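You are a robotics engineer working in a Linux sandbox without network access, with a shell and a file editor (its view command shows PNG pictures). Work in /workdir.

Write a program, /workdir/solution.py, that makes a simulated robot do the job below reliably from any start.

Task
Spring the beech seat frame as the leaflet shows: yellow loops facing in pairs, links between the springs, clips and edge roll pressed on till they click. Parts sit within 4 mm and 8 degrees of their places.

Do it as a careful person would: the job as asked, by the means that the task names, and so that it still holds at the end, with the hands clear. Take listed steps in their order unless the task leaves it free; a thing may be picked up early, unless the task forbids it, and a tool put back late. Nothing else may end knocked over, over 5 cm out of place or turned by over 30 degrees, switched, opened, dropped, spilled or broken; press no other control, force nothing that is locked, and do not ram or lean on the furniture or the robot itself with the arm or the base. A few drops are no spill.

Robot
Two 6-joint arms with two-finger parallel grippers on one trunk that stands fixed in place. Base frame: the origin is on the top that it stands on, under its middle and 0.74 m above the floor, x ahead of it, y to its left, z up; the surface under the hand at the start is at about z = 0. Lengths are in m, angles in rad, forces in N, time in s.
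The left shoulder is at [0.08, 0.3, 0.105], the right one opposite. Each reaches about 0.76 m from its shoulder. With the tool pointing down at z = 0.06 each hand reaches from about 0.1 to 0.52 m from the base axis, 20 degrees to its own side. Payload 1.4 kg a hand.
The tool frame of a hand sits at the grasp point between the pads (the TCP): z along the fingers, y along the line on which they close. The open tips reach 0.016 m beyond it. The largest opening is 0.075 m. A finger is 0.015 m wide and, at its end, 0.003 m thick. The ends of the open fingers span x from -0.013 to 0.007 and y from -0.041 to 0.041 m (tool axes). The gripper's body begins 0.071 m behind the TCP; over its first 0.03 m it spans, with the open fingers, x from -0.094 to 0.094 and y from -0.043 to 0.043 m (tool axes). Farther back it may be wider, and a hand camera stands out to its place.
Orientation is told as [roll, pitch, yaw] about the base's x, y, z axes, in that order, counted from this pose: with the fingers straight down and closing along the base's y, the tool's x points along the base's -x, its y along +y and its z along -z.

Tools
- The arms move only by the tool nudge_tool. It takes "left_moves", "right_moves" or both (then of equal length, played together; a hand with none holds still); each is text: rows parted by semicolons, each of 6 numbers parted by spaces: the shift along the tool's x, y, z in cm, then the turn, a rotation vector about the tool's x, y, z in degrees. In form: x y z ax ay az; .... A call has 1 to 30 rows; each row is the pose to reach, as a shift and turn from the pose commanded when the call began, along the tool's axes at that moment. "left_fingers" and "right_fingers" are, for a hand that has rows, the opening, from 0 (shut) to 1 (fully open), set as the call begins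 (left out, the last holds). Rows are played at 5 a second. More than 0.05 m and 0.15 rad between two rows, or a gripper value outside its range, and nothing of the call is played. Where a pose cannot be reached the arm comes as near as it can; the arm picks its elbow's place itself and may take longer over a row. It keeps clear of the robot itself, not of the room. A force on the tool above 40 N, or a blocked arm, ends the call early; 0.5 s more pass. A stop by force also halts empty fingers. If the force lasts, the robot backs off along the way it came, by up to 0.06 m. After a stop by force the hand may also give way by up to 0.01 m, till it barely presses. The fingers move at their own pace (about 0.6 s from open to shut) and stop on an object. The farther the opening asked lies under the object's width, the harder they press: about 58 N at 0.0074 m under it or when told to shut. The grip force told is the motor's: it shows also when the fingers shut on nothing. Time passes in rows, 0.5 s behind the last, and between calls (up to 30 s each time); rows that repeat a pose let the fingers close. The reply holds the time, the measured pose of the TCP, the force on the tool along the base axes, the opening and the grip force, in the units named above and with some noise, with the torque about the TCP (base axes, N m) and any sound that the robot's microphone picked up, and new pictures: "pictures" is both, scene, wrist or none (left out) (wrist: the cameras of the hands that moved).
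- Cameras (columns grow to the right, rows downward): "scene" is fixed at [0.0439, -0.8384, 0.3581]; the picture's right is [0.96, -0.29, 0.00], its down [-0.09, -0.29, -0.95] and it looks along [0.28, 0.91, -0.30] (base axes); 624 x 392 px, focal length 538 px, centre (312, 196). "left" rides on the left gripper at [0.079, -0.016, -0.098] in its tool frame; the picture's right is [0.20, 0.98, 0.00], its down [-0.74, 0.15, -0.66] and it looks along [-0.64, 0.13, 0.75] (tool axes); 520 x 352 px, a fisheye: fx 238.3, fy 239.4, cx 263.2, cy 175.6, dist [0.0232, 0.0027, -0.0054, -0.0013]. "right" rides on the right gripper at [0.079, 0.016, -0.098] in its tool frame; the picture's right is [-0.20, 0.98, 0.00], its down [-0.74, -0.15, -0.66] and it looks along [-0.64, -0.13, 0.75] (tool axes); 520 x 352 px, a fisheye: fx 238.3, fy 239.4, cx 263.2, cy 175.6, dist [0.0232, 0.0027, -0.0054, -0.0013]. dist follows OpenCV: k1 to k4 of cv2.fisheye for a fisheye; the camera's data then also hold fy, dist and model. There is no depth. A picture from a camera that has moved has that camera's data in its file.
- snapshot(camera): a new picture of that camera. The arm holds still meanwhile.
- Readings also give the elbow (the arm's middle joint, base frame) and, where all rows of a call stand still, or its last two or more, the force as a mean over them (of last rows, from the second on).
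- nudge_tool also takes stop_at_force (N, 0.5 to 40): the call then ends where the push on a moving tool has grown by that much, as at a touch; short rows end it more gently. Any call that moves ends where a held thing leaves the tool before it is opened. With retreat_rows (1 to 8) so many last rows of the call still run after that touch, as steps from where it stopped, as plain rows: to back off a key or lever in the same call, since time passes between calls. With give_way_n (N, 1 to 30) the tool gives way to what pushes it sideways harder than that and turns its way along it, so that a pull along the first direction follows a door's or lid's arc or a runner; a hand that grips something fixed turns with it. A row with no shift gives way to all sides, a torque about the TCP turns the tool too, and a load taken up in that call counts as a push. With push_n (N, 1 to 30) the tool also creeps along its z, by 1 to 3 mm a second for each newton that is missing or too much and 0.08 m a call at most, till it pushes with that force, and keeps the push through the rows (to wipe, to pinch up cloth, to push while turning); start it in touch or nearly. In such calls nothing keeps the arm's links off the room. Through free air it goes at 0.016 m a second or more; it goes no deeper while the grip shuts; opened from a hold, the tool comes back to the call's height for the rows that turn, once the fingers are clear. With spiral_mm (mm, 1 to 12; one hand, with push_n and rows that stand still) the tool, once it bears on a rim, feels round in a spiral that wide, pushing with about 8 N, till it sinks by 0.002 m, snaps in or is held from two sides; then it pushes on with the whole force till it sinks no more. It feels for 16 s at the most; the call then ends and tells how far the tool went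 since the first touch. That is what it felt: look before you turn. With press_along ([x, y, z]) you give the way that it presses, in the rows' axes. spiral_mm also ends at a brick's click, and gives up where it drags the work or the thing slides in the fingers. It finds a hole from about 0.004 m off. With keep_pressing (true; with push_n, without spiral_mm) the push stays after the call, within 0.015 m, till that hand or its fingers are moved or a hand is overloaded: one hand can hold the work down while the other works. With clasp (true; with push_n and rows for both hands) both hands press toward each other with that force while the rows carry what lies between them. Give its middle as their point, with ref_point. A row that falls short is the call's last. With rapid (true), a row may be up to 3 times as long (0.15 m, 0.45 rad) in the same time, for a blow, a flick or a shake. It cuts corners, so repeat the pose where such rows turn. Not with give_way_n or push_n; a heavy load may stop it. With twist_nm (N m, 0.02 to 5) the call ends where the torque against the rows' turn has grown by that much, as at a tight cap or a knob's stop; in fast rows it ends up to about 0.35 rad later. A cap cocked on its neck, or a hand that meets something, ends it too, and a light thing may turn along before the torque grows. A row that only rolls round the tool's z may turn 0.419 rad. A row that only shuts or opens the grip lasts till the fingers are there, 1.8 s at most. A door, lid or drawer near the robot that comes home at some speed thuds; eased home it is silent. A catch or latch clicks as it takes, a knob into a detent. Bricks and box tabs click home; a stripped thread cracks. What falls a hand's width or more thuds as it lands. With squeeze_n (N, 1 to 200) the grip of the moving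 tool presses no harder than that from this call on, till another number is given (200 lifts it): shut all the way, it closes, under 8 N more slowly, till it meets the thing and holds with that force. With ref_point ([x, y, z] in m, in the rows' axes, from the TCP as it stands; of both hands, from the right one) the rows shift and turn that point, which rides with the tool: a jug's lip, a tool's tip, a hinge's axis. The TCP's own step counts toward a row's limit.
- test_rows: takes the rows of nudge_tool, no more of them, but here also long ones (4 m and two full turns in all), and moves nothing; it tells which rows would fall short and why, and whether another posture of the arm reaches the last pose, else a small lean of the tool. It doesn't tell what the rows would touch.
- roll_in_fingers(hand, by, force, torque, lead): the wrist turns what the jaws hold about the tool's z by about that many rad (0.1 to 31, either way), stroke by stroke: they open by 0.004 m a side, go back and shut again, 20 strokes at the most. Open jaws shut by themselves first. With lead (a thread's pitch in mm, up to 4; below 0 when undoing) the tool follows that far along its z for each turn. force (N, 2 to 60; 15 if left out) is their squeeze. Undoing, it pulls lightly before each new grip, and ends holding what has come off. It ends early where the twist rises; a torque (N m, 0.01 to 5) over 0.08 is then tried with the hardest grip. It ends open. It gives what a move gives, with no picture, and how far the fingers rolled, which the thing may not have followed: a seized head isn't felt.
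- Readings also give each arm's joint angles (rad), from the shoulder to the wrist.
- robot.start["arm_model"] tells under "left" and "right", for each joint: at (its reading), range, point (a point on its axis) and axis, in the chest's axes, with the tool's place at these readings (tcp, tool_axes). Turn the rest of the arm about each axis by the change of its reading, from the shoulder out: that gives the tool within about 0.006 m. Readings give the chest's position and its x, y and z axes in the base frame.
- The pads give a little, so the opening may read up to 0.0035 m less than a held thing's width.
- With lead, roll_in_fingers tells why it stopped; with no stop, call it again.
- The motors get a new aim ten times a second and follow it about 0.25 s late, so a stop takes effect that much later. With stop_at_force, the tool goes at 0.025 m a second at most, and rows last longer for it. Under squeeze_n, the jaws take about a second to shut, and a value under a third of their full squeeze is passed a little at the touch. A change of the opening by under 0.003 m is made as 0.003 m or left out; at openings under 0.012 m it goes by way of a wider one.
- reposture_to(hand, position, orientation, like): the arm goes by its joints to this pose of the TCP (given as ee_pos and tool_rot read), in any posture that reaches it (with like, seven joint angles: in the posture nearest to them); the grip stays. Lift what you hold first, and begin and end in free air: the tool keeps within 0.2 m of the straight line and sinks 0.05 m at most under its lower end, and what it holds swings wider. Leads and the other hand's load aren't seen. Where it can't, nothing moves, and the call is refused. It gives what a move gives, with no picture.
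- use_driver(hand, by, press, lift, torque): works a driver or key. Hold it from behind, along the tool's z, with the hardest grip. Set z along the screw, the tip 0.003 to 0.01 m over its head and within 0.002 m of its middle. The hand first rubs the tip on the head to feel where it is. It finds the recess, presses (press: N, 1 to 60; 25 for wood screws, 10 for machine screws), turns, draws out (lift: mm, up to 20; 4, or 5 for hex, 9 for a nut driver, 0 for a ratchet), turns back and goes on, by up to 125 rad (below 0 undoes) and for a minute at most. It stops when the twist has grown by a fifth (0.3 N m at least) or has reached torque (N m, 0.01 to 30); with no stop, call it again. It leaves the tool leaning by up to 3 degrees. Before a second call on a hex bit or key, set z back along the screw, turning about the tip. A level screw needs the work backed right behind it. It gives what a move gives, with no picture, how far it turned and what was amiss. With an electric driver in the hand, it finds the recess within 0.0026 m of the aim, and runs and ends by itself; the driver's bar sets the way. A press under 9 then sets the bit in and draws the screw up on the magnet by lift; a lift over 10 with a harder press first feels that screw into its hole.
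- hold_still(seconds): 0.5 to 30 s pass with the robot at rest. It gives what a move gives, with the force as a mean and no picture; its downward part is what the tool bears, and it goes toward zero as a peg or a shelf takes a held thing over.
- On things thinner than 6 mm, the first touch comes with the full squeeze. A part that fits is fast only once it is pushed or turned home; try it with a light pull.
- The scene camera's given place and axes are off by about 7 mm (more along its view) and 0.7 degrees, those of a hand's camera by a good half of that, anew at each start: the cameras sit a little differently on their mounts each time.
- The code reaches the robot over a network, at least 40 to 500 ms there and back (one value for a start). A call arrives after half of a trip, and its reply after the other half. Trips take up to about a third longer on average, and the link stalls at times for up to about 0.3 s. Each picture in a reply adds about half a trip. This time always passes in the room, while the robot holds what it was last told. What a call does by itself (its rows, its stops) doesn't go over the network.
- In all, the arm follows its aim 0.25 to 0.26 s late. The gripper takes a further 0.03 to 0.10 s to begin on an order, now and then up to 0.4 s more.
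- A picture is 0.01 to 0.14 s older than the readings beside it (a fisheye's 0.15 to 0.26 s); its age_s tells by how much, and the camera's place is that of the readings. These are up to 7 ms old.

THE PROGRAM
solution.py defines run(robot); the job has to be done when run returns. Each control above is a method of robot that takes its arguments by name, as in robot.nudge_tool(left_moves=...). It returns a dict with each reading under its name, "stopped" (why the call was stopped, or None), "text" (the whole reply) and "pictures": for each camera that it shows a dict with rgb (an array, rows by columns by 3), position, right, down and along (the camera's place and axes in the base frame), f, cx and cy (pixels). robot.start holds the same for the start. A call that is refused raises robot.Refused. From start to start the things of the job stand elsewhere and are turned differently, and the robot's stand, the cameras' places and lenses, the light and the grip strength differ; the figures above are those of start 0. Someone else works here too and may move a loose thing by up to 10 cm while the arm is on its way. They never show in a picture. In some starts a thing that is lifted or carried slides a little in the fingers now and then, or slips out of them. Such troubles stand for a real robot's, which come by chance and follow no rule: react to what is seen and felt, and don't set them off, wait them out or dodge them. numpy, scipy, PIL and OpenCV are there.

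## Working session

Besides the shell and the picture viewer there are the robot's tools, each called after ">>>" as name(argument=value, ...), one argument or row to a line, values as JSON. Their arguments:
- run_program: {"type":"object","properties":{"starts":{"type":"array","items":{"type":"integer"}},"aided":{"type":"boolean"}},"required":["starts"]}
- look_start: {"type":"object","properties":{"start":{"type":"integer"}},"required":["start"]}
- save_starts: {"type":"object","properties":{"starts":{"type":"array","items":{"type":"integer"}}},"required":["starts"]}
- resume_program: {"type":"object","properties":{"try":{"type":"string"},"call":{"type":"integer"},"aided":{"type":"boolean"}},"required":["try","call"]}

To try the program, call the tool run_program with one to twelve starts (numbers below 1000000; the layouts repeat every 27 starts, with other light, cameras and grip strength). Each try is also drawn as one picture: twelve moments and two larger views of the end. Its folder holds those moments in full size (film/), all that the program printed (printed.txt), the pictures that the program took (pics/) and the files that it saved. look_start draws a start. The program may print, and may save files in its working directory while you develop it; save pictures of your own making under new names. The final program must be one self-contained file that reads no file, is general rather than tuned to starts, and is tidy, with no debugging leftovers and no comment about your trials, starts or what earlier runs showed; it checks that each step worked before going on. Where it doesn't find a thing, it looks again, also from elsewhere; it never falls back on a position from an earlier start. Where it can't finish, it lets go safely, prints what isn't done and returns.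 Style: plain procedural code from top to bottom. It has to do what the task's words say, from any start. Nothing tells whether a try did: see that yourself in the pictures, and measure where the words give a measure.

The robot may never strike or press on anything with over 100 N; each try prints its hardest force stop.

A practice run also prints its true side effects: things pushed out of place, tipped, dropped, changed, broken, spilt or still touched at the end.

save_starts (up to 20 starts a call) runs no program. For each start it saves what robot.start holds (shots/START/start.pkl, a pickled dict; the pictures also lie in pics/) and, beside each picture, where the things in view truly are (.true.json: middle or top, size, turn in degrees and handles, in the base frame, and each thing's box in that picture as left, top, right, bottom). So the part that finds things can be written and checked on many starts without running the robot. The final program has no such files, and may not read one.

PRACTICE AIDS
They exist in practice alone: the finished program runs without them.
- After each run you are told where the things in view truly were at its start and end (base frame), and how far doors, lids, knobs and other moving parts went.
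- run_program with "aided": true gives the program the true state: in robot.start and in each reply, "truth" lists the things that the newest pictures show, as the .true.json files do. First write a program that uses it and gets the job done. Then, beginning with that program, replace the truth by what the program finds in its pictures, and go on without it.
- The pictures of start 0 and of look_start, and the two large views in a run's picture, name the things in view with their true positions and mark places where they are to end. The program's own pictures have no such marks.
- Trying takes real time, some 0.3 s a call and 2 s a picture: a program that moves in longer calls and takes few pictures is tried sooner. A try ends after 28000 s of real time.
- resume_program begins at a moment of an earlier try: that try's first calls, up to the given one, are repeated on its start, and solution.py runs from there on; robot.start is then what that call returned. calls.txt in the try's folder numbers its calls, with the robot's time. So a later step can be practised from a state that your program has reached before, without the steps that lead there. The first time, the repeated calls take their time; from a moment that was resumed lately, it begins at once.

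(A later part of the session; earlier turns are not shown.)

```bash
cd /workdir && sed -n 1,480p tmp/final.py
```

```text
"""Springs a beech seat frame: zigzag springs, clips, links and the edge roll, in the leaflet's order.

The hand cameras survey the table, and the frame serves as a gauge for the arms' errors. Every part is looked at from close by
before it is taken, and together with its seat before it is let go. Clips and the roll are pressed till they are heard to click.
"""
from itertools import islice, product

import cv2
import numpy as np
from scipy.optimize import linear_sum_assignment
from scipy.spatial.transform import Rotation

# ---------------------------------------------------------------- poses

SIDES = ('left', 'right')
UP = np.array([0.0, 0.0, 1.0])


def opposite(side):
    return SIDES[1 - SIDES.index(side)]


def shift(x=0.0, y=0.0, z=0.0):
    pose = np.eye(4)
    pose[:3, 3] = x, y, z
    return pose


def turn(axis, angle):
    """Rotation about axis 0, 1 or 2."""
    pose = np.eye(4)
    i, j = (axis + 1) % 3, (axis + 2) % 3
    pose[i, i] = pose[j, j] = np.cos(angle)
    pose[j, i] = np.sin(angle)
    pose[i, j] = -pose[j, i]
    return pose


def flat(x, y, yaw, z=0.0):
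    return shift(x, y, z) @ turn(2, yaw)


def inv(pose):
    out = np.eye(4)
    out[:3, :3] = pose[:3, :3].T
    out[:3, 3] = -pose[:3, :3].T @ pose[:3, 3]
    return out


def from_vector(v):
    """Pose from a shift and a rotation vector."""
    pose = shift(*v[:3])
    pose[:3, :3] = cv2.Rodrigues(np.array(v[3:], float))[0]
    return pose


def from_vectors(vectors):
    poses = np.tile(np.eye(4), (len(vectors), 1, 1))
    poses[:, :3, 3], poses[:, :3, :3] = vectors[:, :3], Rotation.from_rotvec(vectors[:, 3:]).as_matrix()
    return poses


def to_vector(pose):
    return np.r_[pose[:3, 3], Rotation.from_matrix(pose[:3, :3]).as_rotvec()]


def apply(pose, points):
    return points @ pose[:3, :3].T + pose[:3, 3]


def yaw_of(pose):
    return np.arctan2(pose[1, 0], pose[0, 0])


def wrap(angle, period=2 * np.pi):
    return (angle + period / 2) % period - period / 2


def length(v):
    return np.linalg.norm(v, axis=-1)


def unit(v):
    return v / np.maximum(length(v), 1e-12)[..., None]


# ---------------------------------------------------------------- arm kinematics

MIRROR = {'left': -1, 'right': 1}
BASE = {'left': np.array([0.06, 0.3, 0.105]), 'right': np.array([0.06, -0.3, 0.105])}
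JOINT_LOW = np.array([-2.583, -1.536, 0.035, -1.536, 0.035, -2.059])
JOINT_HIGH = np.array([3.019, 2.059, 3.054, 1.536, 3.107, 2.059])
UPPER_ARM, FOREARM, ELBOW_BEND = 0.264, np.hypot(0.245, 0.06), np.arctan2(0.06, 0.245)
WRIST_TO_TCP = np.array([0.044, 0.0, 0.166])
TOOL_DOWN = np.diag([-1.0, 1.0, -1.0, 1.0])


def chain(side, q):
    """Point and axis of each joint, and the pose of the TCP."""
    m = MIRROR[side]
    steps = ((BASE[side], 2, m, q[0]), ((0.02, 0, 0), 1, 1, q[1]), ((0, 0, UPPER_ARM), 1, 1, q[2]),
             ((-0.06, 0, 0.245), 1, 1, q[3]), ((0, 0, 0.074), 0, m, q[4] - np.pi / 2), ((0, 0, 0), 2, m, q[5]))
    pose, points, axes = np.eye(4), [], []
    for offset, axis, sign, angle in steps:
        pose = pose @ shift(*offset) @ turn(axis, sign * angle)
        points.append(pose[:3, 3])
        axes.append(sign * pose[:3, axis])
    return np.array(points), np.array(axes), pose @ shift(*WRIST_TO_TCP)


def forward(side, q):
    return chain(side, q)[2]


def jacobian(side, q):
    points, axes, tcp = chain(side, q)
    return np.c_[np.cross(axes, tcp[:3, 3] - points), axes].T


def inverse(side, tcp):
    """Joint angles for one TCP pose or a stack of them; the elbow comes out straight where the arm is too short."""
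    m = MIRROR[side]
    x, y, z = np.moveaxis(tcp[..., :3, 3] - tcp[..., :3, :3] @ WRIST_TO_TCP - BASE[side], -1, 0)
    heading = np.arctan2(y, x)
    cos, sin = np.cos(heading)[..., None], np.sin(heading)[..., None]
    radial, across = cos * tcp[..., 0, :3] + sin * tcp[..., 1, :3], cos * tcp[..., 1, :3] - sin * tcp[..., 0, :3]
    pitch = np.arctan2(radial[..., 2], tcp[..., 2, 2]) % (2 * np.pi)
    out, up = np.hypot(x, y) - 0.02 - 0.074 * np.sin(pitch), z - 0.074 * np.cos(pitch)
    bend = np.arccos(np.clip((out ** 2 + up ** 2 - UPPER_ARM ** 2 - FOREARM ** 2) / (2 * UPPER_ARM * FOREARM), -1, 1))
    shoulder = np.arctan2(out, up) - np.arctan2(FOREARM * np.sin(bend), UPPER_ARM + FOREARM * np.cos(bend))
    elbow = bend + ELBOW_BEND
    return np.stack([m * heading, shoulder, elbow, pitch - shoulder - elbow,
                     np.pi / 2 - m * np.arcsin(np.clip(across[..., 2], -1, 1)),
                     m * np.arctan2(across[..., 0], across[..., 1])], axis=-1)


# ---------------------------------------------------------------- shapes (m)

WIRE = 0.002
FRAME_TOP, POCKET_FLOOR, BOARD_TOP = 0.032, 0.0275, 0.020
POCKETS = (-0.093, -0.031, 0.031, 0.093)
SPRING_END, PEG_X, PEG_Y = 0.11025, 0.110, -0.146


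def box(x0, x1, y0, y1, z0, z1):
    return np.array([(x, y, z) for x in (x0, x1) for y in (y0, y1) for z in (z0, z1)])


def ring(x, y, z, radius):
    angles = np.arange(20) * np.pi / 10
    return np.c_[x + radius * np.cos(angles), y + radius * np.sin(angles), np.full(20, z)]


def rounded_box(x, y, z0, z1, radius):
    ball = np.concatenate([ring(0, 0, radius * np.sin(a), radius * np.cos(a))[::2] for a in np.linspace(-1.5, 1.5, 7)])
    core = box(radius - x, x - radius, radius - y, y - radius, z0 + radius, z1 - radius)
    return (core[:, None] + ball).reshape(-1, 3)


def middle_of(shape):
    return shift(*shape['pieces'][0].mean(0))


def border(x, y, z, count=24, middle=0.0):
    """Points round a rectangle of half sizes x and y."""
    corners = np.array([(-x, -y), (x, -y), (x, y), (-x, y), (-x, -y)]) + (0, middle)
    arc = np.r_[0, np.cumsum(length(np.diff(corners, axis=0)))]
    stops = (np.arange(count) + 0.5) * arc[-1] / count
    return np.c_[np.interp(stops, arc, corners[:, 0]), np.interp(stops, arc, corners[:, 1]), np.full(count, z)]


# A shape is made of convex 'pieces' or of a bent 'line', and may bear 'details' of other colours. Its 'marks' tell which colour
# shows where, and 'period' is the turn after which it looks the same. It is first noticed by the colour at its 'key' point,
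# as a patch of at least 'area', whose middle lies about 'scatter' from that point.
# 'grips' lists the hand's level pose on it, the width held and a penalty; 'tips' is how low the fingers reach on it.
# 'entry' is how far it sinks into its seat from the first touch.

def frame_shape():
    """Origin on the table in the middle of the opening, x along the pocket rails, the pegs at -y."""
    pieces = [box(s * 0.132, s * 0.160, -0.160, 0.140, 0, FRAME_TOP) for s in (-1, 1)]
    lands = np.r_[-0.16, np.add.outer(POCKETS, (-0.0235, 0.0235)).ravel(), 0.16].reshape(-1, 2)
    holes = []
    for s, outer in ((-1, 0.160), (1, 0.140)):
        pieces += [box(-0.16, 0.16, s * 0.09, s * outer, 0, POCKET_FLOOR),
                   box(-0.16, 0.16, s * 0.1138, s * outer, 0, FRAME_TOP)]
        pieces += [box(x0, x1, s * 0.09, s * 0.115, 0.02, FRAME_TOP) for x0, x1 in lands]
        holes += [(ring(x, s * (SPRING_END + y), z, 0.0032), 'hole')
                  for x in POCKETS for y, z in ((-0.01, POCKET_FLOOR), (0.01, FRAME_TOP))]
    pieces += [np.r_[ring(x, PEG_Y, FRAME_TOP, 0.004), ring(x, PEG_Y, 0.043, 0.004)] for x in (-PEG_X, PEG_X)]
    marks = dict(wood=np.r_[border(0.152, 0.142, FRAME_TOP, 32, -0.01), border(0.14, 0.098, 0.03, 32)],
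                 table=np.r_[border(0.18, 0.17, 0.016, 32, -0.01), border(0.112, 0.07, 0.016)])
    return dict(name='frame', colour='wood', pieces=pieces, details=holes, marks=marks, period=2 * np.pi,
                key=('wood', (0, 0, FRAME_TOP)), area=0.006, scatter=0.07, tips=0.014,
                grips=[(flat(x, y, np.pi / 2), 0.028, 10 * abs(y + 0.01)) for x in (-0.146, 0.146) for y in (-0.055, -0.01, 0.035)])


def board_shape():
    """The board that holds the clips: origin on the table under its middle, y along it."""
    marks = dict(wood=np.r_[border(0.05, 0.084, BOARD_TOP), border(0.002, 0.08, BOARD_TOP, 8)],
                 table=border(0.069, 0.104, 0.01))
    return dict(name='board', colour='wood', pieces=[box(-0.055, 0.055, -0.09, 0.09, 0, BOARD_TOP)], marks=marks,
                period=np.pi, key=('wood', (0, 0, BOARD_TOP)), area=0.003, scatter=0.03)


def spring_shape():
    """Origin under its middle, y along it, the yellow loop at +x."""
    pitch, radius, arm = 0.0245, 0.01225, 0.0076
    angles = np.linspace(-np.pi / 2, np.pi / 2, 14)
    line = [(-0.018, -SPRING_END)]
    for loop in range(-4, 5):
        side = 1 - 2 * (loop % 2)
        line += [(side * (arm + radius * np.cos(a)), loop * pitch + radius * np.sin(a)) for a in angles]
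    line = np.array(line + [(-0.018, SPRING_END)])
    arc = np.r_[0, np.cumsum(length(np.diff(line, axis=0)))]
    x, y = (np.interp(np.linspace(0, arc[-1], 200), arc, column) for column in line.T)
    line = np.c_[x, y, np.interp(np.abs(y), (0.041, 0.049, 0.0735, 0.086), (0.0186, 0.0168, 0.0059, WIRE))]
    marks = dict(wire=line[::3], yellow=line[96:104], table=line[::11] * (-1, 1, 1) * (0.4, 1, 1))
    grips = [(shift(out * (1 - 2 * (loop % 2)), loop * pitch), 0.0285, abs(loop) + 300 * out)
             for loop in (0, -1, 1) for out in (0, 0.004)]
    return dict(name='spring', colour='wire', line=line, marks=marks, period=2 * np.pi,
                key=('yellow', (0.016, 0, 0.0186)), area=0.00003, scatter=0.002,
                count=4, grips=grips, tips=0.010, entry=0.0045, clicks=False)


def clip_shape():
    """Origin in the middle of its body's underside, x along it."""
    pins = [np.r_[ring(x, 0, 0.001, 0.0027), ring(x, 0, -0.011, 0.0027), ring(x, 0, -0.014, 0.0012)] for x in (-0.01, 0.01)]
    return dict(name='clip', colour='white', pieces=[rounded_box(0.016, 0.008, 0, 0.012, 0.0018)] + pins, period=np.pi,
                count=8, grips=[(shift(), 0.016, 0), (turn(2, np.pi / 2), 0.032, 0.3)], tips=0.003, entry=0.014, clicks=True)


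def link_shape():
    """Origin under its middle, x along it."""
    feet = [np.r_[ring(x, 0, 0.01, 0.008), ring(x, 0, 0.003, 0.008), ring(x, 0, 0, 0.006)] for x in (-0.0226, 0.0226)]
    marks = dict(red=border(0.028, 0.005, 0.017, 16), table=border(0.042, 0.02, 0.01))
    return dict(name='link', colour='red', pieces=[rounded_box(0.032, 0.009, 0.0088, 0.019, 0.002)] + feet, marks=marks,
                period=np.pi, key=('red', (0, 0, 0.015)), area=0.0004, scatter=0.008,
                count=4, grips=[(shift(), 0.018, 0), (turn(2, np.pi / 2), 0.064, 0.8)], tips=0.0105, entry=0.0088, clicks=False)


def roll_shape():
    """Origin in the middle of its underside, x along it."""
    arc = np.linspace(0, np.pi, 13)
    profile = [(-0.0124, 0), (0.0124, 0), *zip(0.0124 * np.cos(arc), 0.016 + 0.009 * np.sin(arc))]
    marks = dict(blue=np.r_[border(0.148, 0.006, 0.015), [(-0.15, 0, 0.015), (0.15, 0, 0.015)] * 3],
                 table=np.r_[border(0.17, 0.027, 0.012), [(-0.168, 0, 0.012), (0.168, 0, 0.012)] * 3])
    grips = [(shift(x), 0.025, 80 * abs(x)) for x in (0, -0.035, 0.035, -0.07, 0.07)]
    return dict(name='edge roll', colour='blue', pieces=[np.array([(x, y, z) for x in (-0.155, 0.155) for y, z in profile])],
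                marks=marks, period=np.pi, key=('blue', (0, 0, 0.015)), area=0.0015, scatter=0.04,
                count=1, grips=grips, tips=0.005, entry=0.012, clicks=True)


def tumbled(shape, quarters, sunk=0.0):
    """What shows of a clip or link that has rolled about its length and rests on a level top; 'lie' is its pose there."""
    pieces = [apply(turn(0, quarters * np.pi / 2), corners) for corners in shape['pieces']]
    offset = np.array([0, -pieces[0][:, 1].mean(), -np.concatenate(pieces)[:, 2].min() - sunk])
    return dict(colour=shape['colour'], pieces=[np.maximum(corners + offset, (-1, -1, 0)) for corners in pieces],
                lie=shift(*offset) @ turn(0, quarters * np.pi / 2), middle=pieces[0][:, 2].mean() + offset[2], sunk=sunk,
                grips=[(shift(), np.ptp(pieces[0][:, 1]), 0)], tips=0.004)


FINGER = 1e-3 * np.array([(15.8, 6.3, 0.2, 2.8, -3.6, 0.1), (4.6, 6.3, 0.2, 4.7, -14.2, 0.1), (-9.5, 6.3, 0.8, 7.2, -26.8, 0.7),
                          (-53.2, 6.3, 3.6, 25.2, -58.7, 2.8), (-64.0, 6.3, 4.5, 25.5, -63.0, 4.5)])
GRIPPER_BODY = dict(pieces=[box(-0.07, 0.007, -0.075, 0.075, -0.095, -0.0635)])


def finger_shape(width, sections=FINGER):
    """Both fingers in the tool's axes, from their three-cornered sections."""
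    slices = [[np.array([(x, side * (width / 2 + y), z) for x, y in ((front, inner), (front, outer), (back, heel))])
               for z, front, inner, outer, back, heel in sections] for side in (-1, 1)]
    return dict(colour='dark', pieces=[np.r_[a, b] for finger in slices for a, b in zip(finger, finger[1:])])


FRAME, BOARD, SPRING = frame_shape(), board_shape(), spring_shape()
CLIP, LINK, ROLL = clip_shape(), link_shape(), roll_shape()

CLIP['lies'] = [tumbled(CLIP, quarters) for quarters in range(3)] + [tumbled(CLIP, 0, 0.014)]
LINK['lies'] = [tumbled(LINK, quarters) for quarters in range(3)]

# What the other hand sees of them while they are held by their ends.
CLIP['top'] = dict(colour='bright', pieces=[rounded_box(0.016, 0.008, 0.007, 0.012, 0.0018)])
LINK['top'] = dict(colour='red', pieces=[rounded_box(0.032, 0.009, 0.012, 0.019, 0.002)])

SLOTS = [shift(x, y, BOARD_TOP) for x in (-0.028, 0.028) for y in (-0.069, -0.023, 0.023, 0.069)]

# The leaflet's steps: which kind of part goes to which poses on the frame.
STEPS = [(SPRING, [flat(x, 0, 0, POCKET_FLOOR) for x in POCKETS[::2]]),
         (SPRING, [flat(x, 0, np.pi, POCKET_FLOOR) for x in POCKETS[1::2]]),
         (CLIP, [flat(x, y, np.pi / 2, FRAME_TOP) for x in POCKETS for y in (-SPRING_END, SPRING_END)]),
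         (LINK, [shift(x, 0, 0.039) for x in (-0.062, 0.062)]),
         (LINK, [shift(0, y, 0.039) for y in (-0.0245, 0.0245)]),
         (ROLL, [shift(0, PEG_Y, FRAME_TOP)])]


# ---------------------------------------------------------------- pictures

def ramp(value, low, high):
    return np.clip((value - low) / (high - low), 0, 1)


def colour_classes(rgb):
    """How much each pixel is of each material, judged against the green of the table. Beech may be overexposed."""
    smooth = cv2.GaussianBlur(rgb, (0, 0), 0.7)
    logs, burnt = np.log(smooth + 4), ramp(smooth[..., 0], 230, 250)
    hue = np.dstack([logs[..., 0] - logs[..., 1], logs[..., 2] - logs[..., 1], logs[..., 1]])
    green, usable = np.array([-0.19, -0.17, 4.7]), hue[(hue[..., 2] > 3.6) & (burnt == 0)]
    table = usable[(usable[:, :2].sum(1) < -0.2) & (usable[:, :2].max(1) < 0.06)]
    for spread in (0.1, 0.06, 0):
        if len(table) > 500:
            green = np.median(table, axis=0)
        table = usable[length(usable[:, :2] - green[:2]) < spread]
    red, blue, light = np.moveaxis(hue - green, -1, 0).astype(np.float32)
    lit = ramp(light, -1.5, -1.1)
    table = ramp(np.hypot(red, blue), 0.2, 0.08) * lit * (1 - burnt)
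    lemon = -blue - 1.2 * red
    yellow = ramp(lemon, -0.2, 0.0) * ramp(red, 0.05, 0.2) * ramp(light + 2.5 * np.maximum(lemon, 0), -0.3, 0.0)
    scarlet = ramp(red + 0.5 * blue, 0.45, 0.75)
    sky = ramp(blue - red, 0.03, 0.18) * ramp(blue, 0.08, 0.2) * lit
    steel = cv2.GaussianBlur(np.where(yellow > 0.5, 0.3, np.maximum(blue, -0.2) - 0.16 * light), (0, 0), 0.8)
    streak = cv2.morphologyEx(steel, cv2.MORPH_TOPHAT, cv2.getStructuringElement(cv2.MORPH_ELLIPSE, (15, 15)))
    white = ramp(red - blue + 0.15 * light, 0.42, 0.17) * ramp(red + blue, 0.1, 0.22) * (1 - sky) * ramp(light, -1.1, -0.7)
    wood = np.maximum(ramp(red - blue, 0.15, 0.4) * (1 - yellow) * lit, burnt * ramp(blue, 0.14, 0.04)) * (1 - scarlet)
    return dict(table=table, yellow=yellow, red=scarlet, blue=sky, dark=ramp(light, -0.05, -0.5), wood=wood, white=white,
                wire=ramp(streak, 0.02, 0.08) * ramp(light - 2 * yellow, 0.3, 0), streak=cv2.GaussianBlur(streak, (0, 0), 1),
                hole=ramp(light, 0.2, -0.5), bright=white * ramp(light, 0, 0.25))


def camera_pose(picture):
    pose = shift(*picture['position'])
    u, _, vt = np.linalg.svd(np.array([picture['right'], picture['down'], picture['along']]).T)
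    pose[:3, :3] = u @ vt
    return pose


def make_view(picture, camera):
    colours = {name: share.astype(np.float16) for name, share in colour_classes(picture['rgb'].astype(np.float32)).items()}
    return dict(camera=camera, rgb=picture['rgb'], colours=colours, dist=np.array(picture['dist']),
                focal=np.array([picture['f'], picture['fy']]), centre=np.array([picture['cx'], picture['cy']]))


def project(view, points):
    local = (points - view['camera'][:3, 3]) @ view['camera'][:3, :3]
    radius = np.maximum(np.hypot(local[..., 0], local[..., 1]), 1e-9)
    angle = np.arctan2(radius, local[..., 2])
    square = np.minimum(angle, 1.25) ** 2
    bent = angle * (1 + square * np.polyval(view['dist'][::-1], square))
    return local[..., :2] * (bent / radius)[..., None] * view['focal'] + view['centre']


def sample(image, pixels):
    pixels = pixels.astype(np.float32)
    return cv2.remap(image.astype(np.float32), pixels[..., 0], pixels[..., 1], cv2.INTER_LINEAR)


# ---------------------------------------------------------------- outlines

NARROW, WIDE, WIDEST = (5, 3, 2, 2), (12, 9, 6, 4, 3, 2, 2), (24, 18, 12, 9, 6, 4, 3, 2, 2)


def rim(view, corners, spacing=2.5):
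    """Points along the silhouette of a convex piece, and their tangents."""
    rays = unit(corners - view['camera'][:3, 3])
    ahead = unit(rays.mean(0))
    across = unit(np.cross(view['camera'][:3, 1], ahead))
    plane = np.c_[rays @ across, rays @ np.cross(ahead, across)] / np.maximum(rays @ ahead, 0.01)[:, None]
    order = cv2.convexHull(plane.astype(np.float32), returnPoints=False)[:, 0]
    order = np.r_[order, order[0]]
    arc = np.r_[0, np.cumsum(length(np.diff(rays[order], axis=0)))]
    count = max(8, int(arc[-1] * view['focal'][0] / spacing))
    stops = (np.arange(count) + 0.5) * arc[-1] / count
    leg = np.searchsorted(arc, stops) - 1
    tangents = corners[order[leg + 1]] - corners[order[leg]]
    share = (stops - arc[leg]) / (arc[leg + 1] - arc[leg])
    return corners[order[leg]] + tangents * share[:, None], unit(tangents)


def paint(mask, view, shape, pose):
    """Mark the pixels that a shape covers."""
    for corners in shape.get('pieces', ()):
        loop = project(view, rim(view, apply(pose, corners), 2.0)[0])
        cv2.fillPoly(mask, [np.round(loop * 16).astype(np.int32)], 1, shift=4)
    if 'line' in shape:
        line = apply(pose, shape['line'])
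        thick = int(2 * WIRE * view['focal'][0] / length(line - view['camera'][:3, 3]).min() + 1)
        cv2.polylines(mask, [np.round(project(view, line) * 16).astype(np.int32)], False, 1, min(thick, 30), shift=4)
    return mask


def blank(view):
    return np.zeros(view['rgb'].shape[:2], np.uint8)


def blind_spot(view, tool, width):
    """Pixels outside the lens's circle or taken up by the hand."""
    rows, columns = np.indices(view['rgb'].shape[:2])
    mask = (np.hypot(columns - view['centre'][0], rows - view['centre'][1]) > 1.07 * view['focal'][0]).astype(np.uint8)
    return paint(paint(mask, view, GRIPPER_BODY, tool), view, finger_shape(width), tool)


def clear_pixels(view, covers=()):
    """Where neither the lens's rim, the hand, nor one of the given things is in the way."""
    mask = view['blind'].copy()
    for shape, pose in covers:
        paint(mask, view, shape, pose)
    return 1 - cv2.dilate(mask, np.ones((5, 5), np.uint8))


def edge_model(view, shape, pose, clear, reach):
    """Visible edge points of a shape: place, pixel, outward normal and material. Holes are left out while the search is wide."""
    groups = []
    if 'line' in shape:
        line = apply(pose, shape['line'])
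        groups.append(((line, unit(np.gradient(line, axis=0))), 'streak'))
    groups += [(rim(view, apply(pose, corners)), shape['colour']) for corners in shape.get('pieces', ())]
    groups += [(rim(view, apply(pose, corners), 1.8), colour) for corners, colour in shape.get('details', ())
               if colour != 'hole' or reach <= 4]
    points = np.concatenate([edge[0] for edge, _ in groups])
    tangents = np.concatenate([edge[1] for edge, _ in groups])
    colours = np.concatenate([[colour] * len(edge[0]) for edge, colour in groups])
    pixels = project(view, points)
    along = unit(project(view, points + 1e-5 * tangents) - pixels)
    normals = np.c_[along[:, 1], -along[:, 0]]
    keep = sample(clear, pixels[None])[0] > 0.9
    if len(shape.get('pieces', ())) > 1:
        own = paint(blank(view), view, shape, pose)
        keep &= (sample(own, (pixels + 1.7 * normals)[None])[0] < 0.3) | (colours != shape['colour'])
    return points[keep], pixels[keep], normals[keep], colours[keep]


def find_edges(view, pixels, normals, colours, reach, clear):
    """Offset along each normal to where the material ends, or to the middle of a wire, and how plain that is."""
    steps = np.arange(-reach - 2, reach + 2.1, 0.5)
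    probes = pixels[:, None] + normals[:, None] * steps[:, None]
    profile = sample(view['rgb'], probes)
    material = np.zeros(probes.shape[:2], np.float32)
    for colour in set(colours):
        material[colours == colour] = sample(view['colours'][colour], probes[colours == colour])
    slope = length(profile[:, 5:-3] - profile[:, 3:-5])
    drop = np.clip(material[:, :-8] - material[:, 8:], 0, 1)
    wire = colours == 'streak'
    slope[wire], drop[wire] = 200 * material[wire, 4:-4], ramp(material[wire, 4:-4], 0.03, 0.12)
    drop *= sample(clear, probes)[:, 4:-4]
    steps = steps[4:-4]
    peaks = (slope[:, 1:-1] >= slope[:, :-2]) & (slope[:, 1:-1] >= slope[:, 2:])
    plain = (np.minimum(slope / 15, 1) * drop)[:, 1:-1] * peaks
    best = np.argmax(plain * np.sqrt(slope[:, 1:-1]) / (1 + (steps[1:-1] / reach) ** 2), axis=1)
    rows = np.arange(len(best))
    before, at, after = (slope[rows, best + k] for k in range(3))
    offset = steps[best + 1] + 0.25 * np.clip((after - before) / np.maximum(2 * at - before - after, 1e-3), -1, 1)
    return offset, ramp(plain[rows, best], 0.12, 0.4)


def fit(views, shape, guess, spread, covers=(), reaches=WIDE[1:], about=None):
    """Refine a pose on the shape's edges.

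    spread holds the guess's uncertainty (three shifts, three turns) in the axes of the pose 'about'.
    Returns the pose, how many edge points were expected and seen, their ratio, and the covariance in those axes.
    """
    about = guess if about is None else about
    local, spread = inv(about) @ guess, np.array(spread)
    clears = [clear_pixels(view, covers) for view in views]
    nudges = [from_vector(1e-5 * row) for row in np.eye(6)]
    change = np.zeros(6)
    for reach in reaches:
        base = about @ from_vector(change)
        slopes, offsets, weights = [], [], []
        for view, clear in zip(views, clears):
            points, pixels, normals, colours = edge_model(view, shape, base @ local, clear, reach)
            if len(points) < 3:
                continue
            offset, weight = find_edges(view, pixels, normals, colours, reach, clear)
            moved = np.array([project(view, apply(base @ nudge @ inv(base), points)) for nudge in nudges])
            slopes.append(np.einsum('knd,nd->nk', moved - pixels, normals) / 1e-5 * spread)
            offsets.append(offset)
            weights.append(weight)
        if not slopes:
            return dict(pose=guess, expected=0, seen=0, share=0.0, covariance=np.diag(spread ** 2))
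        slopes, offsets, weights = (np.concatenate(x) for x in (slopes, offsets, weights))
        step = np.zeros(6)
        for scale in np.geomspace(reach / 1.5, reach / 5, 4):
```

```bash
cd /workdir && sed -n 481,940p tmp/final.py
```

```text
            weight = weights / (1 + ((offsets - slopes @ step) / scale) ** 2) / max(1.0, reach / 3) ** 2
            information = slopes.T * weight @ slopes + np.eye(6)
            step = np.linalg.solve(information, slopes.T * weight @ offsets - change / spread)
        change = to_vector(from_vector(change) @ from_vector(step * spread))
    seen = np.sum((np.abs(offsets - slopes @ step) < 1.0) & (weights > 0.3))
    return dict(pose=about @ from_vector(change) @ local, expected=len(offsets), seen=seen, share=seen / len(offsets),
                covariance=np.linalg.inv(information) * np.outer(spread, spread))


# ---------------------------------------------------------------- searching

CELL, MAP_CORNER = 0.003, np.array([-0.1, -0.81])
MAP_POINTS = MAP_CORNER + CELL * np.stack(np.meshgrid(np.arange(300), np.arange(540)), axis=-1)
RANDOM = np.random.default_rng(0)


def evidence(view, colour):
    """1 where a colour shows, -1 where another does, 0 where the picture tells nothing."""
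    return (2 * view['colours'][colour].astype(np.float32) - 1) * (1 - view['blind'])


def overhead(view, colour, height):
    """The evidence for a colour on a level plane, as a map."""
    return sample(evidence(view, colour), project(view, np.dstack([MAP_POINTS, np.full(MAP_POINTS.shape[:2], height)])))


def patches(view, colour, height, area):
    """Middles of the patches of a colour on a level plane that are larger than an area."""
    _, _, stats, middles = cv2.connectedComponentsWithStats((overhead(view, colour, height) > 0).astype(np.uint8))
    return MAP_CORNER + CELL * middles[1:][stats[1:, cv2.CC_STAT_AREA] * CELL ** 2 > area]


def spots(view, shape):
    return patches(view, shape['key'][0], shape['key'][1][2], shape['area'])


def overlap(view, shape, pose):
    """How well a shape's silhouette and the patch of its colour there cover each other, up to 1."""
    own = paint(blank(view), view, shape, pose)
    near = cv2.dilate(own, np.ones((13, 13), np.uint8)) > view['blind']
    shown = view['colours'][shape['colour']][near].astype(float)
    return np.minimum(shown, own[near]).sum() / (np.maximum(shown, own[near]).sum() + 20)


def likeness(views, shape, fits):
    """How well a shape's fits, one for each view, agree with these views, up to about 1.

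    It counts for much whether the pins or feet show where they jut out from the body.
    """
    body, juts = dict(pieces=shape['pieces'][:1]), []
    for view, found in zip(views, fits):
        behind = cv2.dilate(paint(blank(view), view, body, found['pose']), np.ones((3, 3), np.uint8)) | view['blind']
        juts += list(evidence(view, shape['colour'])[paint(blank(view), view, shape, found['pose']) > behind])
    share = sum(found['seen'] for found in fits) / (sum(found['expected'] for found in fits) + 1)
    cover = np.mean([overlap(view, shape, found['pose']) for view, found in zip(views, fits)])
    return (share + cover) / 2 + 0.2 * sum(juts) / (len(juts) + 10)


def best_match(view, shape, spot):
    """The level pose near a spot that agrees best with a shape's marks, and its score up to 1."""
    images = {colour: cv2.GaussianBlur(evidence(view, colour), (0, 0), 0.7) for colour in shape['marks']}
    key, scatter = np.array(shape['key'][1]) * (1, 1, 0), np.array([shape['scatter'], shape['scatter'], 0.2])
    tries = np.c_[spot + scatter[:2] * RANDOM.normal(size=(1500, 2)), RANDOM.uniform(-np.pi, np.pi, 1500)]
    for shrink in (0.5, 0.25, 0.12, 0.06, 0.03):
        heading, scores = np.exp(1j * tries[:, 2:]), 0
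        for colour, marks in shape['marks'].items():
            places = (marks - key)[:, :2] @ (1, 1j) * heading + tries[:, :1] + 1j * tries[:, 1:2]
            points = np.dstack([places.real, places.imag, np.broadcast_to(marks[:, 2], places.shape)])
            scores = scores + sample(images[colour], project(view, points)).mean(1) / len(images)
        best = tries[np.argsort(-scores)[:25]]
        tries = np.r_[best, np.repeat(best, 20, axis=0) + shrink * scatter * RANDOM.normal(size=(500, 3))]
    return flat(*best[0]) @ shift(*-key), scores.max()


def hunt(views, shape, guess, spread):
    """Fit a clip or link whose pose is only roughly known: many poses are first shaken till they lie within its colour."""
    about, spread = guess @ middle_of(shape), np.repeat(spread, 3)
    points = np.concatenate([(0.85 * corners + 0.15 * corners.mean(0))[::7] for corners in shape['pieces']]) - middle_of(shape)[:3, 3]
    images = [cv2.GaussianBlur(evidence(view, shape['colour']), (0, 0), 1) for view in views]
    best = spread * RANDOM.normal(size=(150, 1, 6))
    for shrink in np.geomspace(1, 0.05, 16):
        tries = np.concatenate([best, best + shrink * np.minimum(spread, 0.5) * RANDOM.normal(size=(150, 11, 6))], 1).reshape(-1, 6)
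        placed = apply(about, points @ Rotation.from_rotvec(-tries[:, 3:]).as_matrix() + tries[:, None, :3])
        scores = np.mean([sample(image, project(view, placed)).mean(1) for view, image in zip(views, images)], 0)
        scores = (scores - 0.02 * length(tries / spread) ** 2).reshape(150, -1)
        best = tries.reshape(150, -1, 6)[np.arange(150), scores.argmax(1), None]
    poses = [about @ from_vector(change) @ inv(middle_of(shape)) for change in best[np.argsort(-scores.max(1))[:8], 0]]
    fits = [fit(views, shape, pose, np.minimum(spread, 0.3) / 2, reaches=WIDE[2:]) for pose in poses]
    scores = [likeness(views, shape, [found] * len(views)) for found in fits]
    return max(scores), fits[np.argmax(scores)]['pose']


# ---------------------------------------------------------------- where the hands truly are

# One Kalman filter holds, for each arm, six joint offsets and the errors of its base and its tool,
# and then the frame's x, y and yaw.
ARM_ERRORS = {'left': slice(0, 18), 'right': slice(18, 36)}
ARM_SPREAD = [0.04] * 6 + [0.012] * 3 + [0.02] * 3 + [0.001] * 3 + [0.005] * 3
BELIEF = dict(mean=np.zeros(39), covariance=np.diag(np.square(ARM_SPREAD * 2 + [1.0] * 3)))
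ARMS = {side: dict(sag=np.zeros(6)) for side in SIDES}


def arm_errors(side, mean):
    errors = mean[ARM_ERRORS[side]]
    return errors[:6], shift(*BASE[side]) @ from_vector(errors[6:12]) @ shift(*-BASE[side]), from_vector(errors[12:])


def true_tool(side, q, mean=None):
    """Pose of the TCP at these joint readings."""
    offsets, base, tool = arm_errors(side, BELIEF['mean'] if mean is None else mean)
    return base @ forward(side, q + offsets) @ tool


def joints_for(side, tools):
    """Joint readings at which the TCP truly has these poses."""
    offsets, base, tool = arm_errors(side, BELIEF['mean'])
    return inverse(side, inv(base) @ tools @ inv(tool)) - offsets


def joint_range(side):
    """The readings between which the joints can move."""
    offsets = BELIEF['mean'][ARM_ERRORS[side]][:6]
    return JOINT_LOW + np.maximum(-offsets - 0.035, 0), JOINT_HIGH - np.maximum(offsets - 0.035, 0)


def margin(side, tools):
    """How far the arm stays from its joint stops and from a stretched elbow at these poses (rad)."""
    q, (low, high) = joints_for(side, tools), joint_range(side)
    return np.minimum(np.minimum(q - low, high - q).min(-1), q[..., 2] - ELBOW_BEND - 0.2)


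def frame_pose():
    return flat(*BELIEF['mean'][-3:])


def doubt_frame(metres, radians):
    BELIEF['covariance'][-3:, -3:] += np.diag(np.square([metres, metres, radians]))


def doubt_arm(side):
    BELIEF['covariance'][ARM_ERRORS[side], ARM_ERRORS[side]] += np.diag(np.square(ARM_SPREAD)) * 0.01


def aim(view):
    """Give a view its camera's pose by the present belief."""
    view['tool'] = true_tool(view['side'], view['q'])
    view['camera'] = view['tool'] @ ARMS[view['side']]['mount']
    return view


def learn(view, found):
    """Update the belief from a fit of the frame about the camera; False where it doesn't agree."""
    side, seen = view['side'], inv(view['camera']) @ found['pose']
    noise = found['covariance'] + np.diag(np.square([0.0005] * 3 + [0.002] * 3))
    prior, covariance = BELIEF['mean'], BELIEF['covariance']
    mean = prior
    for _ in range(3):
        misses = np.array([to_vector(seen @ inv(flat(*m[-3:])) @ true_tool(side, view['q'], m) @ ARMS[side]['mount'])
                           for m in np.r_[[mean], mean + 1e-5 * np.eye(39)]])
        slopes = (misses[1:] - misses[0]).T / 1e-5
        surprise, weights = slopes @ (mean - prior) - misses[0], np.linalg.inv(slopes @ covariance @ slopes.T + noise)
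        gain = covariance @ slopes.T @ weights
        mean = prior + gain @ surprise
    if surprise @ weights @ surprise > 45:
        return False
    BELIEF.update(mean=mean, covariance=covariance - gain @ slopes @ covariance)
    return True


# ---------------------------------------------------------------- choosing arm and grasp

HOVER, TIGHT, NEVER = 0.035, 0.008, 100.0
HAND = np.r_[border(0.096, 0.045, -0.068), border(0.104, 0.045, -0.1), border(0.04, 0.077, -0.06) - (0.032, 0, 0)]
TRUNK = [ring(0, 0, 0.6, 0.06)] + [piece + BASE[side] * (1, 1, 0) for side in SIDES for piece in
                                   (box(-0.04, 0.04, -0.102, 0.102, 0, 0.055), ring(0, 0, 0.17, 0.056), ring(0, 0, 0.6, 0.045))]


def opening_for(width, spare=0.014):
    return min(width + spare, 0.075)


def finger_points(width):
    """Points on the outer edges of both fingers."""
    levels = np.array([0.0158, 0.012, 0.006, 0, -0.01, -0.018, -0.025, -0.033, -0.04, -0.05])
    front, _, outer, back, heel = (np.interp(-levels, -FINGER[:, 0], column) for column in FINGER.T[1:])
    return np.concatenate([np.c_[x, side * (width / 2 + y), levels] for side in (-1, 1) for x, y in ((front, outer), (back, heel))])


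def grasps_of(shape):
    """The ways to hold a part: the tool's pose on it, the width held, and a penalty."""
    grasps, own = [], relief([(shape, shift(0.4))])
    for place, width, penalty in shape['grips']:
        for half in (0, np.pi):
            for lean in np.radians(np.arange(-40, 46, 5)):
                tool = place @ turn(2, half) @ turn(1, -lean) @ TOOL_DOWN @ shift(0.001, 0, -0.009)
                tool[2, 3] += shape['tips'] - apply(tool, finger_points(width))[:, 2].min()
                if (clearance(own, shift(0.4) @ tool, HAND) > -0.005
                        and clearance(own, shift(0.4) @ tool, finger_points(opening_for(width) + 0.004)) > 0):
                    grasps.append(dict(tool=tool, width=width, penalty=penalty + (lean / 0.6) ** 2))
    return grasps


def to_cells(points):
    return (points[..., :2] - MAP_CORNER) / CELL


def solids(shape):
    return shape['pieces'] if 'pieces' in shape else [shape['line'][k:k + 5] + WIRE * UP for k in range(0, 196, 4)]


def footprint(shape, spare):
    """Points that cover the underside of a shape and a little more."""
    corners = np.concatenate(solids(shape))
    size, lowest = np.abs(corners[:, :2]).max(0) + spare, corners[:, 2].min()
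    return np.concatenate([border(*size * scale, lowest, 60) for scale in (1, 0.6, 0.2)])


def relief(placed):
    """Height map of these shapes at their poses and of the robot's trunk."""
    heights = np.zeros(MAP_POINTS.shape[:2], np.float32)
    pieces = [apply(pose, corners) for shape, pose in placed for corners in solids(shape)]
    for corners in sorted(pieces + TRUNK, key=lambda corners: corners[:, 2].max()):
        cv2.fillConvexPoly(heights, cv2.convexHull(np.round(to_cells(corners)).astype(np.int32)), corners[:, 2].max())
    return cv2.dilate(heights, np.ones((3, 3), np.uint8))


def height_under(heights, points):
    cells = np.clip(np.round(to_cells(points)).astype(int), 0, np.array(heights.shape[::-1]) - 1)
    return heights[cells[..., 1], cells[..., 0]]


def clearance(heights, poses, points):
    """For each pose, the least height of its points over a map."""
    points = points @ poses[..., :3, :3].swapaxes(-1, -2) + poses[..., None, :3, 3]
    return (points[..., 2] - height_under(heights, points)).min(-1)


def effort(poses, grasps, heights):
    """How awkward each grasp is at each of a part's poses, as an array by arm, pose and grasp."""
    costs = np.zeros((2, len(poses), len(grasps)))
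    for k, grasp in enumerate(grasps):
        tools = np.array(poses) @ grasp['tool']
        hand = np.r_[HAND, finger_points(opening_for(grasp['width']))]
        body, fingers = clearance(heights, tools, HAND), clearance(heights, tools, finger_points(opening_for(grasp['width'], TIGHT)))
        costs[:, :, k] = (grasp['penalty'] + NEVER * (np.minimum(body, fingers) < 0.001) + ramp(body, 0.012, 0)
                          + 4 * (clearance(heights, tools, hand) < 0.001)
                          + 3 * ramp(clearance(WORLD['unknown'], tools, hand), 0, -0.03))
        for arm, side in enumerate(SIDES):
            spare = np.minimum(margin(side, tools), margin(side, shift(z=HOVER) @ tools) + 0.03)
            costs[arm, :, k] += NEVER * (spare < 0.07) + ramp(spare, 0.3, 0.07)
    return costs


def cramped(pose):
    """How near a place is to the robot's mast and columns, from 0 to 1."""
    return ramp(length(pose[:2, 3] - [(0, 0), BASE['left'][:2], BASE['right'][:2]]).min(), 0.23, 0.15)


def alike(shape, pose):
    """The poses in which a part looks the same."""
    return [pose @ turn(2, yaw) for yaw in np.arange(0, 6, shape['period'])]


def free_places(shape, heights, lie=shift()):
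    """Poses on the bare table where a part could be set down in a given attitude."""
    poses = np.array([flat(*place) for place in RANDOM.uniform((0.1, -0.7, -np.pi), (0.55, 0.7, np.pi), (4000, 3))])
    poses = poses[clearance(np.maximum(heights, WORLD['unknown']), poses, footprint(shape, 0.02) * (1, 1, 0)) >= 0][:400]
    return poses @ shift(z=max(0, -apply(lie, np.concatenate(solids(shape)))[:, 2].min())) @ lie


# ---------------------------------------------------------------- moving

SESSION = dict(clicks=0)
SHAKE = np.array([5, 13, -10, 8, 8, 7]) * 1e-3  # how far friction holds each joint behind its aim
FADE = (2, 1.7, 1.4, 1.2, 1, 0.8, 0.6, 0)
STIFFNESS = np.array([80, 80, 80, 10, 10, 10])
CARRY = 0.125


def read_pose(reply, side):
    pose = shift(*reply[side + '_ee_pos'])
    pose[:3, :3] = Rotation.from_euler('xyz', reply[side + '_tool_rot']).as_matrix()
    return pose @ TOOL_DOWN


def listen(reply):
    """Keep count of the parts that have been heard to snap in and not to pop out again."""
    sounds = str(reply.get('heard', ''))
    SESSION['clicks'] += sounds.count('snap') - sounds.count('pop')
    return reply


def note(reply):
    SESSION['reply'] = listen(reply)
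    for side, arm in ARMS.items():
        arm.update(q=inverse(side, read_pose(reply, side)), width=reply[side + '_grip_width'])
    return reply


def tool_now(side):
    return true_tool(side, ARMS[side]['q'])


def anchor(side):
    """Order the present posture outright, so that the arm's aim is known again."""
    pose = forward(side, ARMS[side]['q']) @ TOOL_DOWN
    try:
        reply = SESSION['robot'].reposture_to(hand=side, position=list(pose[:3, 3]), like=SESSION['reply'][side + '_joint angles'],
                                              orientation=list(Rotation.from_matrix(pose[:3, :3]).as_euler('xyz')))
    except SESSION['robot'].Refused:
        return
    ARMS[side].update(command=ARMS[side]['q'], adrift=False)
    note(reply)


def rows_needed(poses, step):
    steps = np.array([to_vector(inv(a) @ b) for a, b in zip(poses, poses[1:])])
    return max(1, int(np.ceil(len(steps) * max(length(steps[:, :3]).max(), length(steps[:, 3:]).max() / 3) / step)))


def play(side, commands, opening=None, **options):
    """Send joint aims as rows; False where the robot cut the move short."""
    arm, rows = ARMS[side], []
    for before, after in zip([arm['command'], *commands], commands):
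        count = rows_needed([forward(side, q) for q in np.linspace(before, after, 3)], 0.047)
        rows += list(np.linspace(before, after, count + 1)[1:])
    if opening is not None:
        options[side + '_fingers'] = opening / 0.075
    for part in np.array_split(rows, (len(rows) + 29) // 30):
        start = inv(forward(side, arm['command']))
        moves = [to_vector(start @ forward(side, q)) * np.repeat([100, 180 / np.pi], 3) for q in part]
        options[side + '_moves'] = '; '.join(' '.join(f'{number:.4f}' for number in move) for move in moves)
        try:
            reply = note(SESSION['robot'].nudge_tool(**options))
        except SESSION['robot'].Refused:
            return False
        arm['command'] = part[-1]
        if reply['stopped'] or 'out of reach' in reply['text']:
            arm.update(command=arm['q'], adrift=True)
            return False
    return True


def follow(side, path, shaken, fade=FADE, **options):
    """Run through postures. The aims of the last ones swing to and fro, and then ever less, which frees the joints from friction."""
    sizes = np.r_[np.zeros(len(path) - shaken), np.full(shaken, 2), fade]
    swings = np.outer(sizes * (-1.0) ** np.arange(len(sizes), 0, -1), SHAKE)
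    aims = np.array([*path, *[path[-1]] * len(fade)]) - ARMS[side]['sag'] + swings
    return play(side, np.clip(aims, JOINT_LOW, JOINT_HIGH), **options)


def straight(side, start, goal, step):
    """Postures along a straight line."""
    change, count = to_vector(inv(start) @ goal), rows_needed([start, goal], step)
    return list(joints_for(side, np.array([start @ from_vector(change * (k + 1) / count) for k in range(count)])))


def slide(side, *goals, step=0.004, **options):
    """Move the tool exactly along straight lines."""
    path = [q for start, goal in zip([tool_now(side), *goals], goals) for q in straight(side, start, goal, step)]
    return follow(side, path, len(path), **options)


def lift(side, height=HOVER):
    return slide(side, shift(z=height) @ tool_now(side), step=0.007, fade=(0,))


def learn_sag(side, goal):
    """Take part of the miss at a pose in free air for the arm's sag."""
    ARMS[side]['sag'] = np.clip(ARMS[side]['sag'] + 0.35 * (ARMS[side]['q'] - joints_for(side, goal)), -0.008, 0.008)


def to_polar(side, pose):
    """Heading, radius and height about the arm's base, then the tool's roll, pitch and yaw from that heading."""
    x, y = pose[:2, 3] - BASE[side][:2]
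    roll, pitch, yaw = Rotation.from_matrix((pose @ TOOL_DOWN)[:3, :3]).as_euler('xyz')
    return np.array([np.arctan2(y, x), np.hypot(x, y), pose[2, 3], roll, pitch, wrap(yaw - np.arctan2(y, x))])


def from_polar(side, polar):
    heading, radius, height, roll, pitch, yaw = polar
    return flat(*BASE[side][:2], heading) @ flat(radius, 0, yaw, height) @ turn(1, pitch) @ turn(0, roll) @ TOOL_DOWN


def posture_near(side, polar, bend):
    """Joint readings for a polar pose, drawn in as far as it takes to keep the elbow bent."""
    for less in np.arange(0, 0.3, 0.005):
        q = joints_for(side, from_polar(side, polar - less * np.eye(6)[1]))
        if q[2] > ELBOW_BEND + bend:
            break
    low, high = joint_range(side)
    return np.clip(q, low + 0.03, high - 0.03)


def swing(side, ends, height, radii):
    """Postures between two polar poses, leg by leg: rise, draw in, swing round, reach out and come down."""
    high = [np.r_[end[:2], max(end[2], height), end[3:]] for end in ends]
    drawn = [np.r_[end[0], np.clip(end[1], *radii), end[2:]] for end in high] * int(length((ends[0] - ends[1])[[0, 5]]) > 0.15)
    corners = [(polar, 0.22) for polar in (ends[0], high[0], high[1], ends[1])]
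    corners[2:2] = [(polar, 0.6) for polar in drawn]
    legs = []
    for before, after in zip(corners, corners[1:]):
        count = rows_needed([from_polar(side, polar) for polar in np.linspace(before[0], after[0], 5)], 0.04 if legs else 0.025)
        steps = [np.linspace(*pair, count + 1)[1:] for pair in zip(before, after)]
        legs.append([posture_near(side, polar, bend) for polar, bend in zip(*steps)])
    return legs


def clearest_swing(side, goal):
    """The plainest way to a pose on which the hand and its load keep clear of everything."""
    held = held_by(side)
    heights = np.maximum(heights_without(held), WORLD['unknown'])
    points = np.r_[HAND, finger_points(0.05), apply(held['pose'], footprint(held['shape'], 0.012)) if held else HAND]
    ends, ways = [to_polar(side, tool_now(side)), to_polar(side, goal)], []
    for height in (CARRY, CARRY + 0.06, CARRY + 0.13):
        for radii in ((0.22, 0.33), (0.4, 0.46), (0.18, 0.2)):
            legs = swing(side, ends, height, radii)
            room = clearance(heights, np.array([true_tool(side, q) for leg in legs[1:-1] for q in leg]), points)
            ways.append((np.sum(ramp(room, 0.025, -0.03) - 3 * np.minimum(room, 0)) + 0.2 * len(ways), legs))
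            if room.min() > 0.025:
                return legs
    return min(ways, key=lambda way: way[0])[1]


def travel(side, goal, exact=False, **options):
    """Go to a pose over the top of everything; False where the robot cut the move short."""
    legs = clearest_swing(side, goal)
    if ARMS[side]['adrift']:
        if not follow(side, legs.pop(0), 0, (0,)):
            return False
        anchor(side)
    return follow(side, [q for leg in legs for q in leg], 0, FADE if exact else (0,), **options)


def set_fingers(side, opening):
    """Move the fingers while the arm's aim stays as it is."""
    command = ARMS[side]['command']
    if not play(side, [command] * 5, opening) and not SESSION['reply']['stopped']:
        ARMS[side]['command'] = command


def park(side):
    if to_polar(side, tool_now(side))[0] * MIRROR[side] > -0.8:
        travel(side, from_polar(side, (-MIRROR[side], 0.22, 0.16, 0, 0, 0)))


def take_turn(side):
    """Get the other arm out of this one's way."""
    park(opposite(side))


def pushing(side, q, point):
    """How far the joints' aims must lead for the hand to push down on a point with one newton."""
    wrench = np.r_[-UP, np.cross(point - true_tool(side, q)[:3, 3], -UP)]
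    return jacobian(side, q).T @ wrench / STIFFNESS


def look(side):
    picture, arm = listen(SESSION['robot'].snapshot(camera=side))['pictures'][side], ARMS[side]
    arm['q'] = inverse(side, camera_pose(picture) @ inv(arm['nominal']))
```

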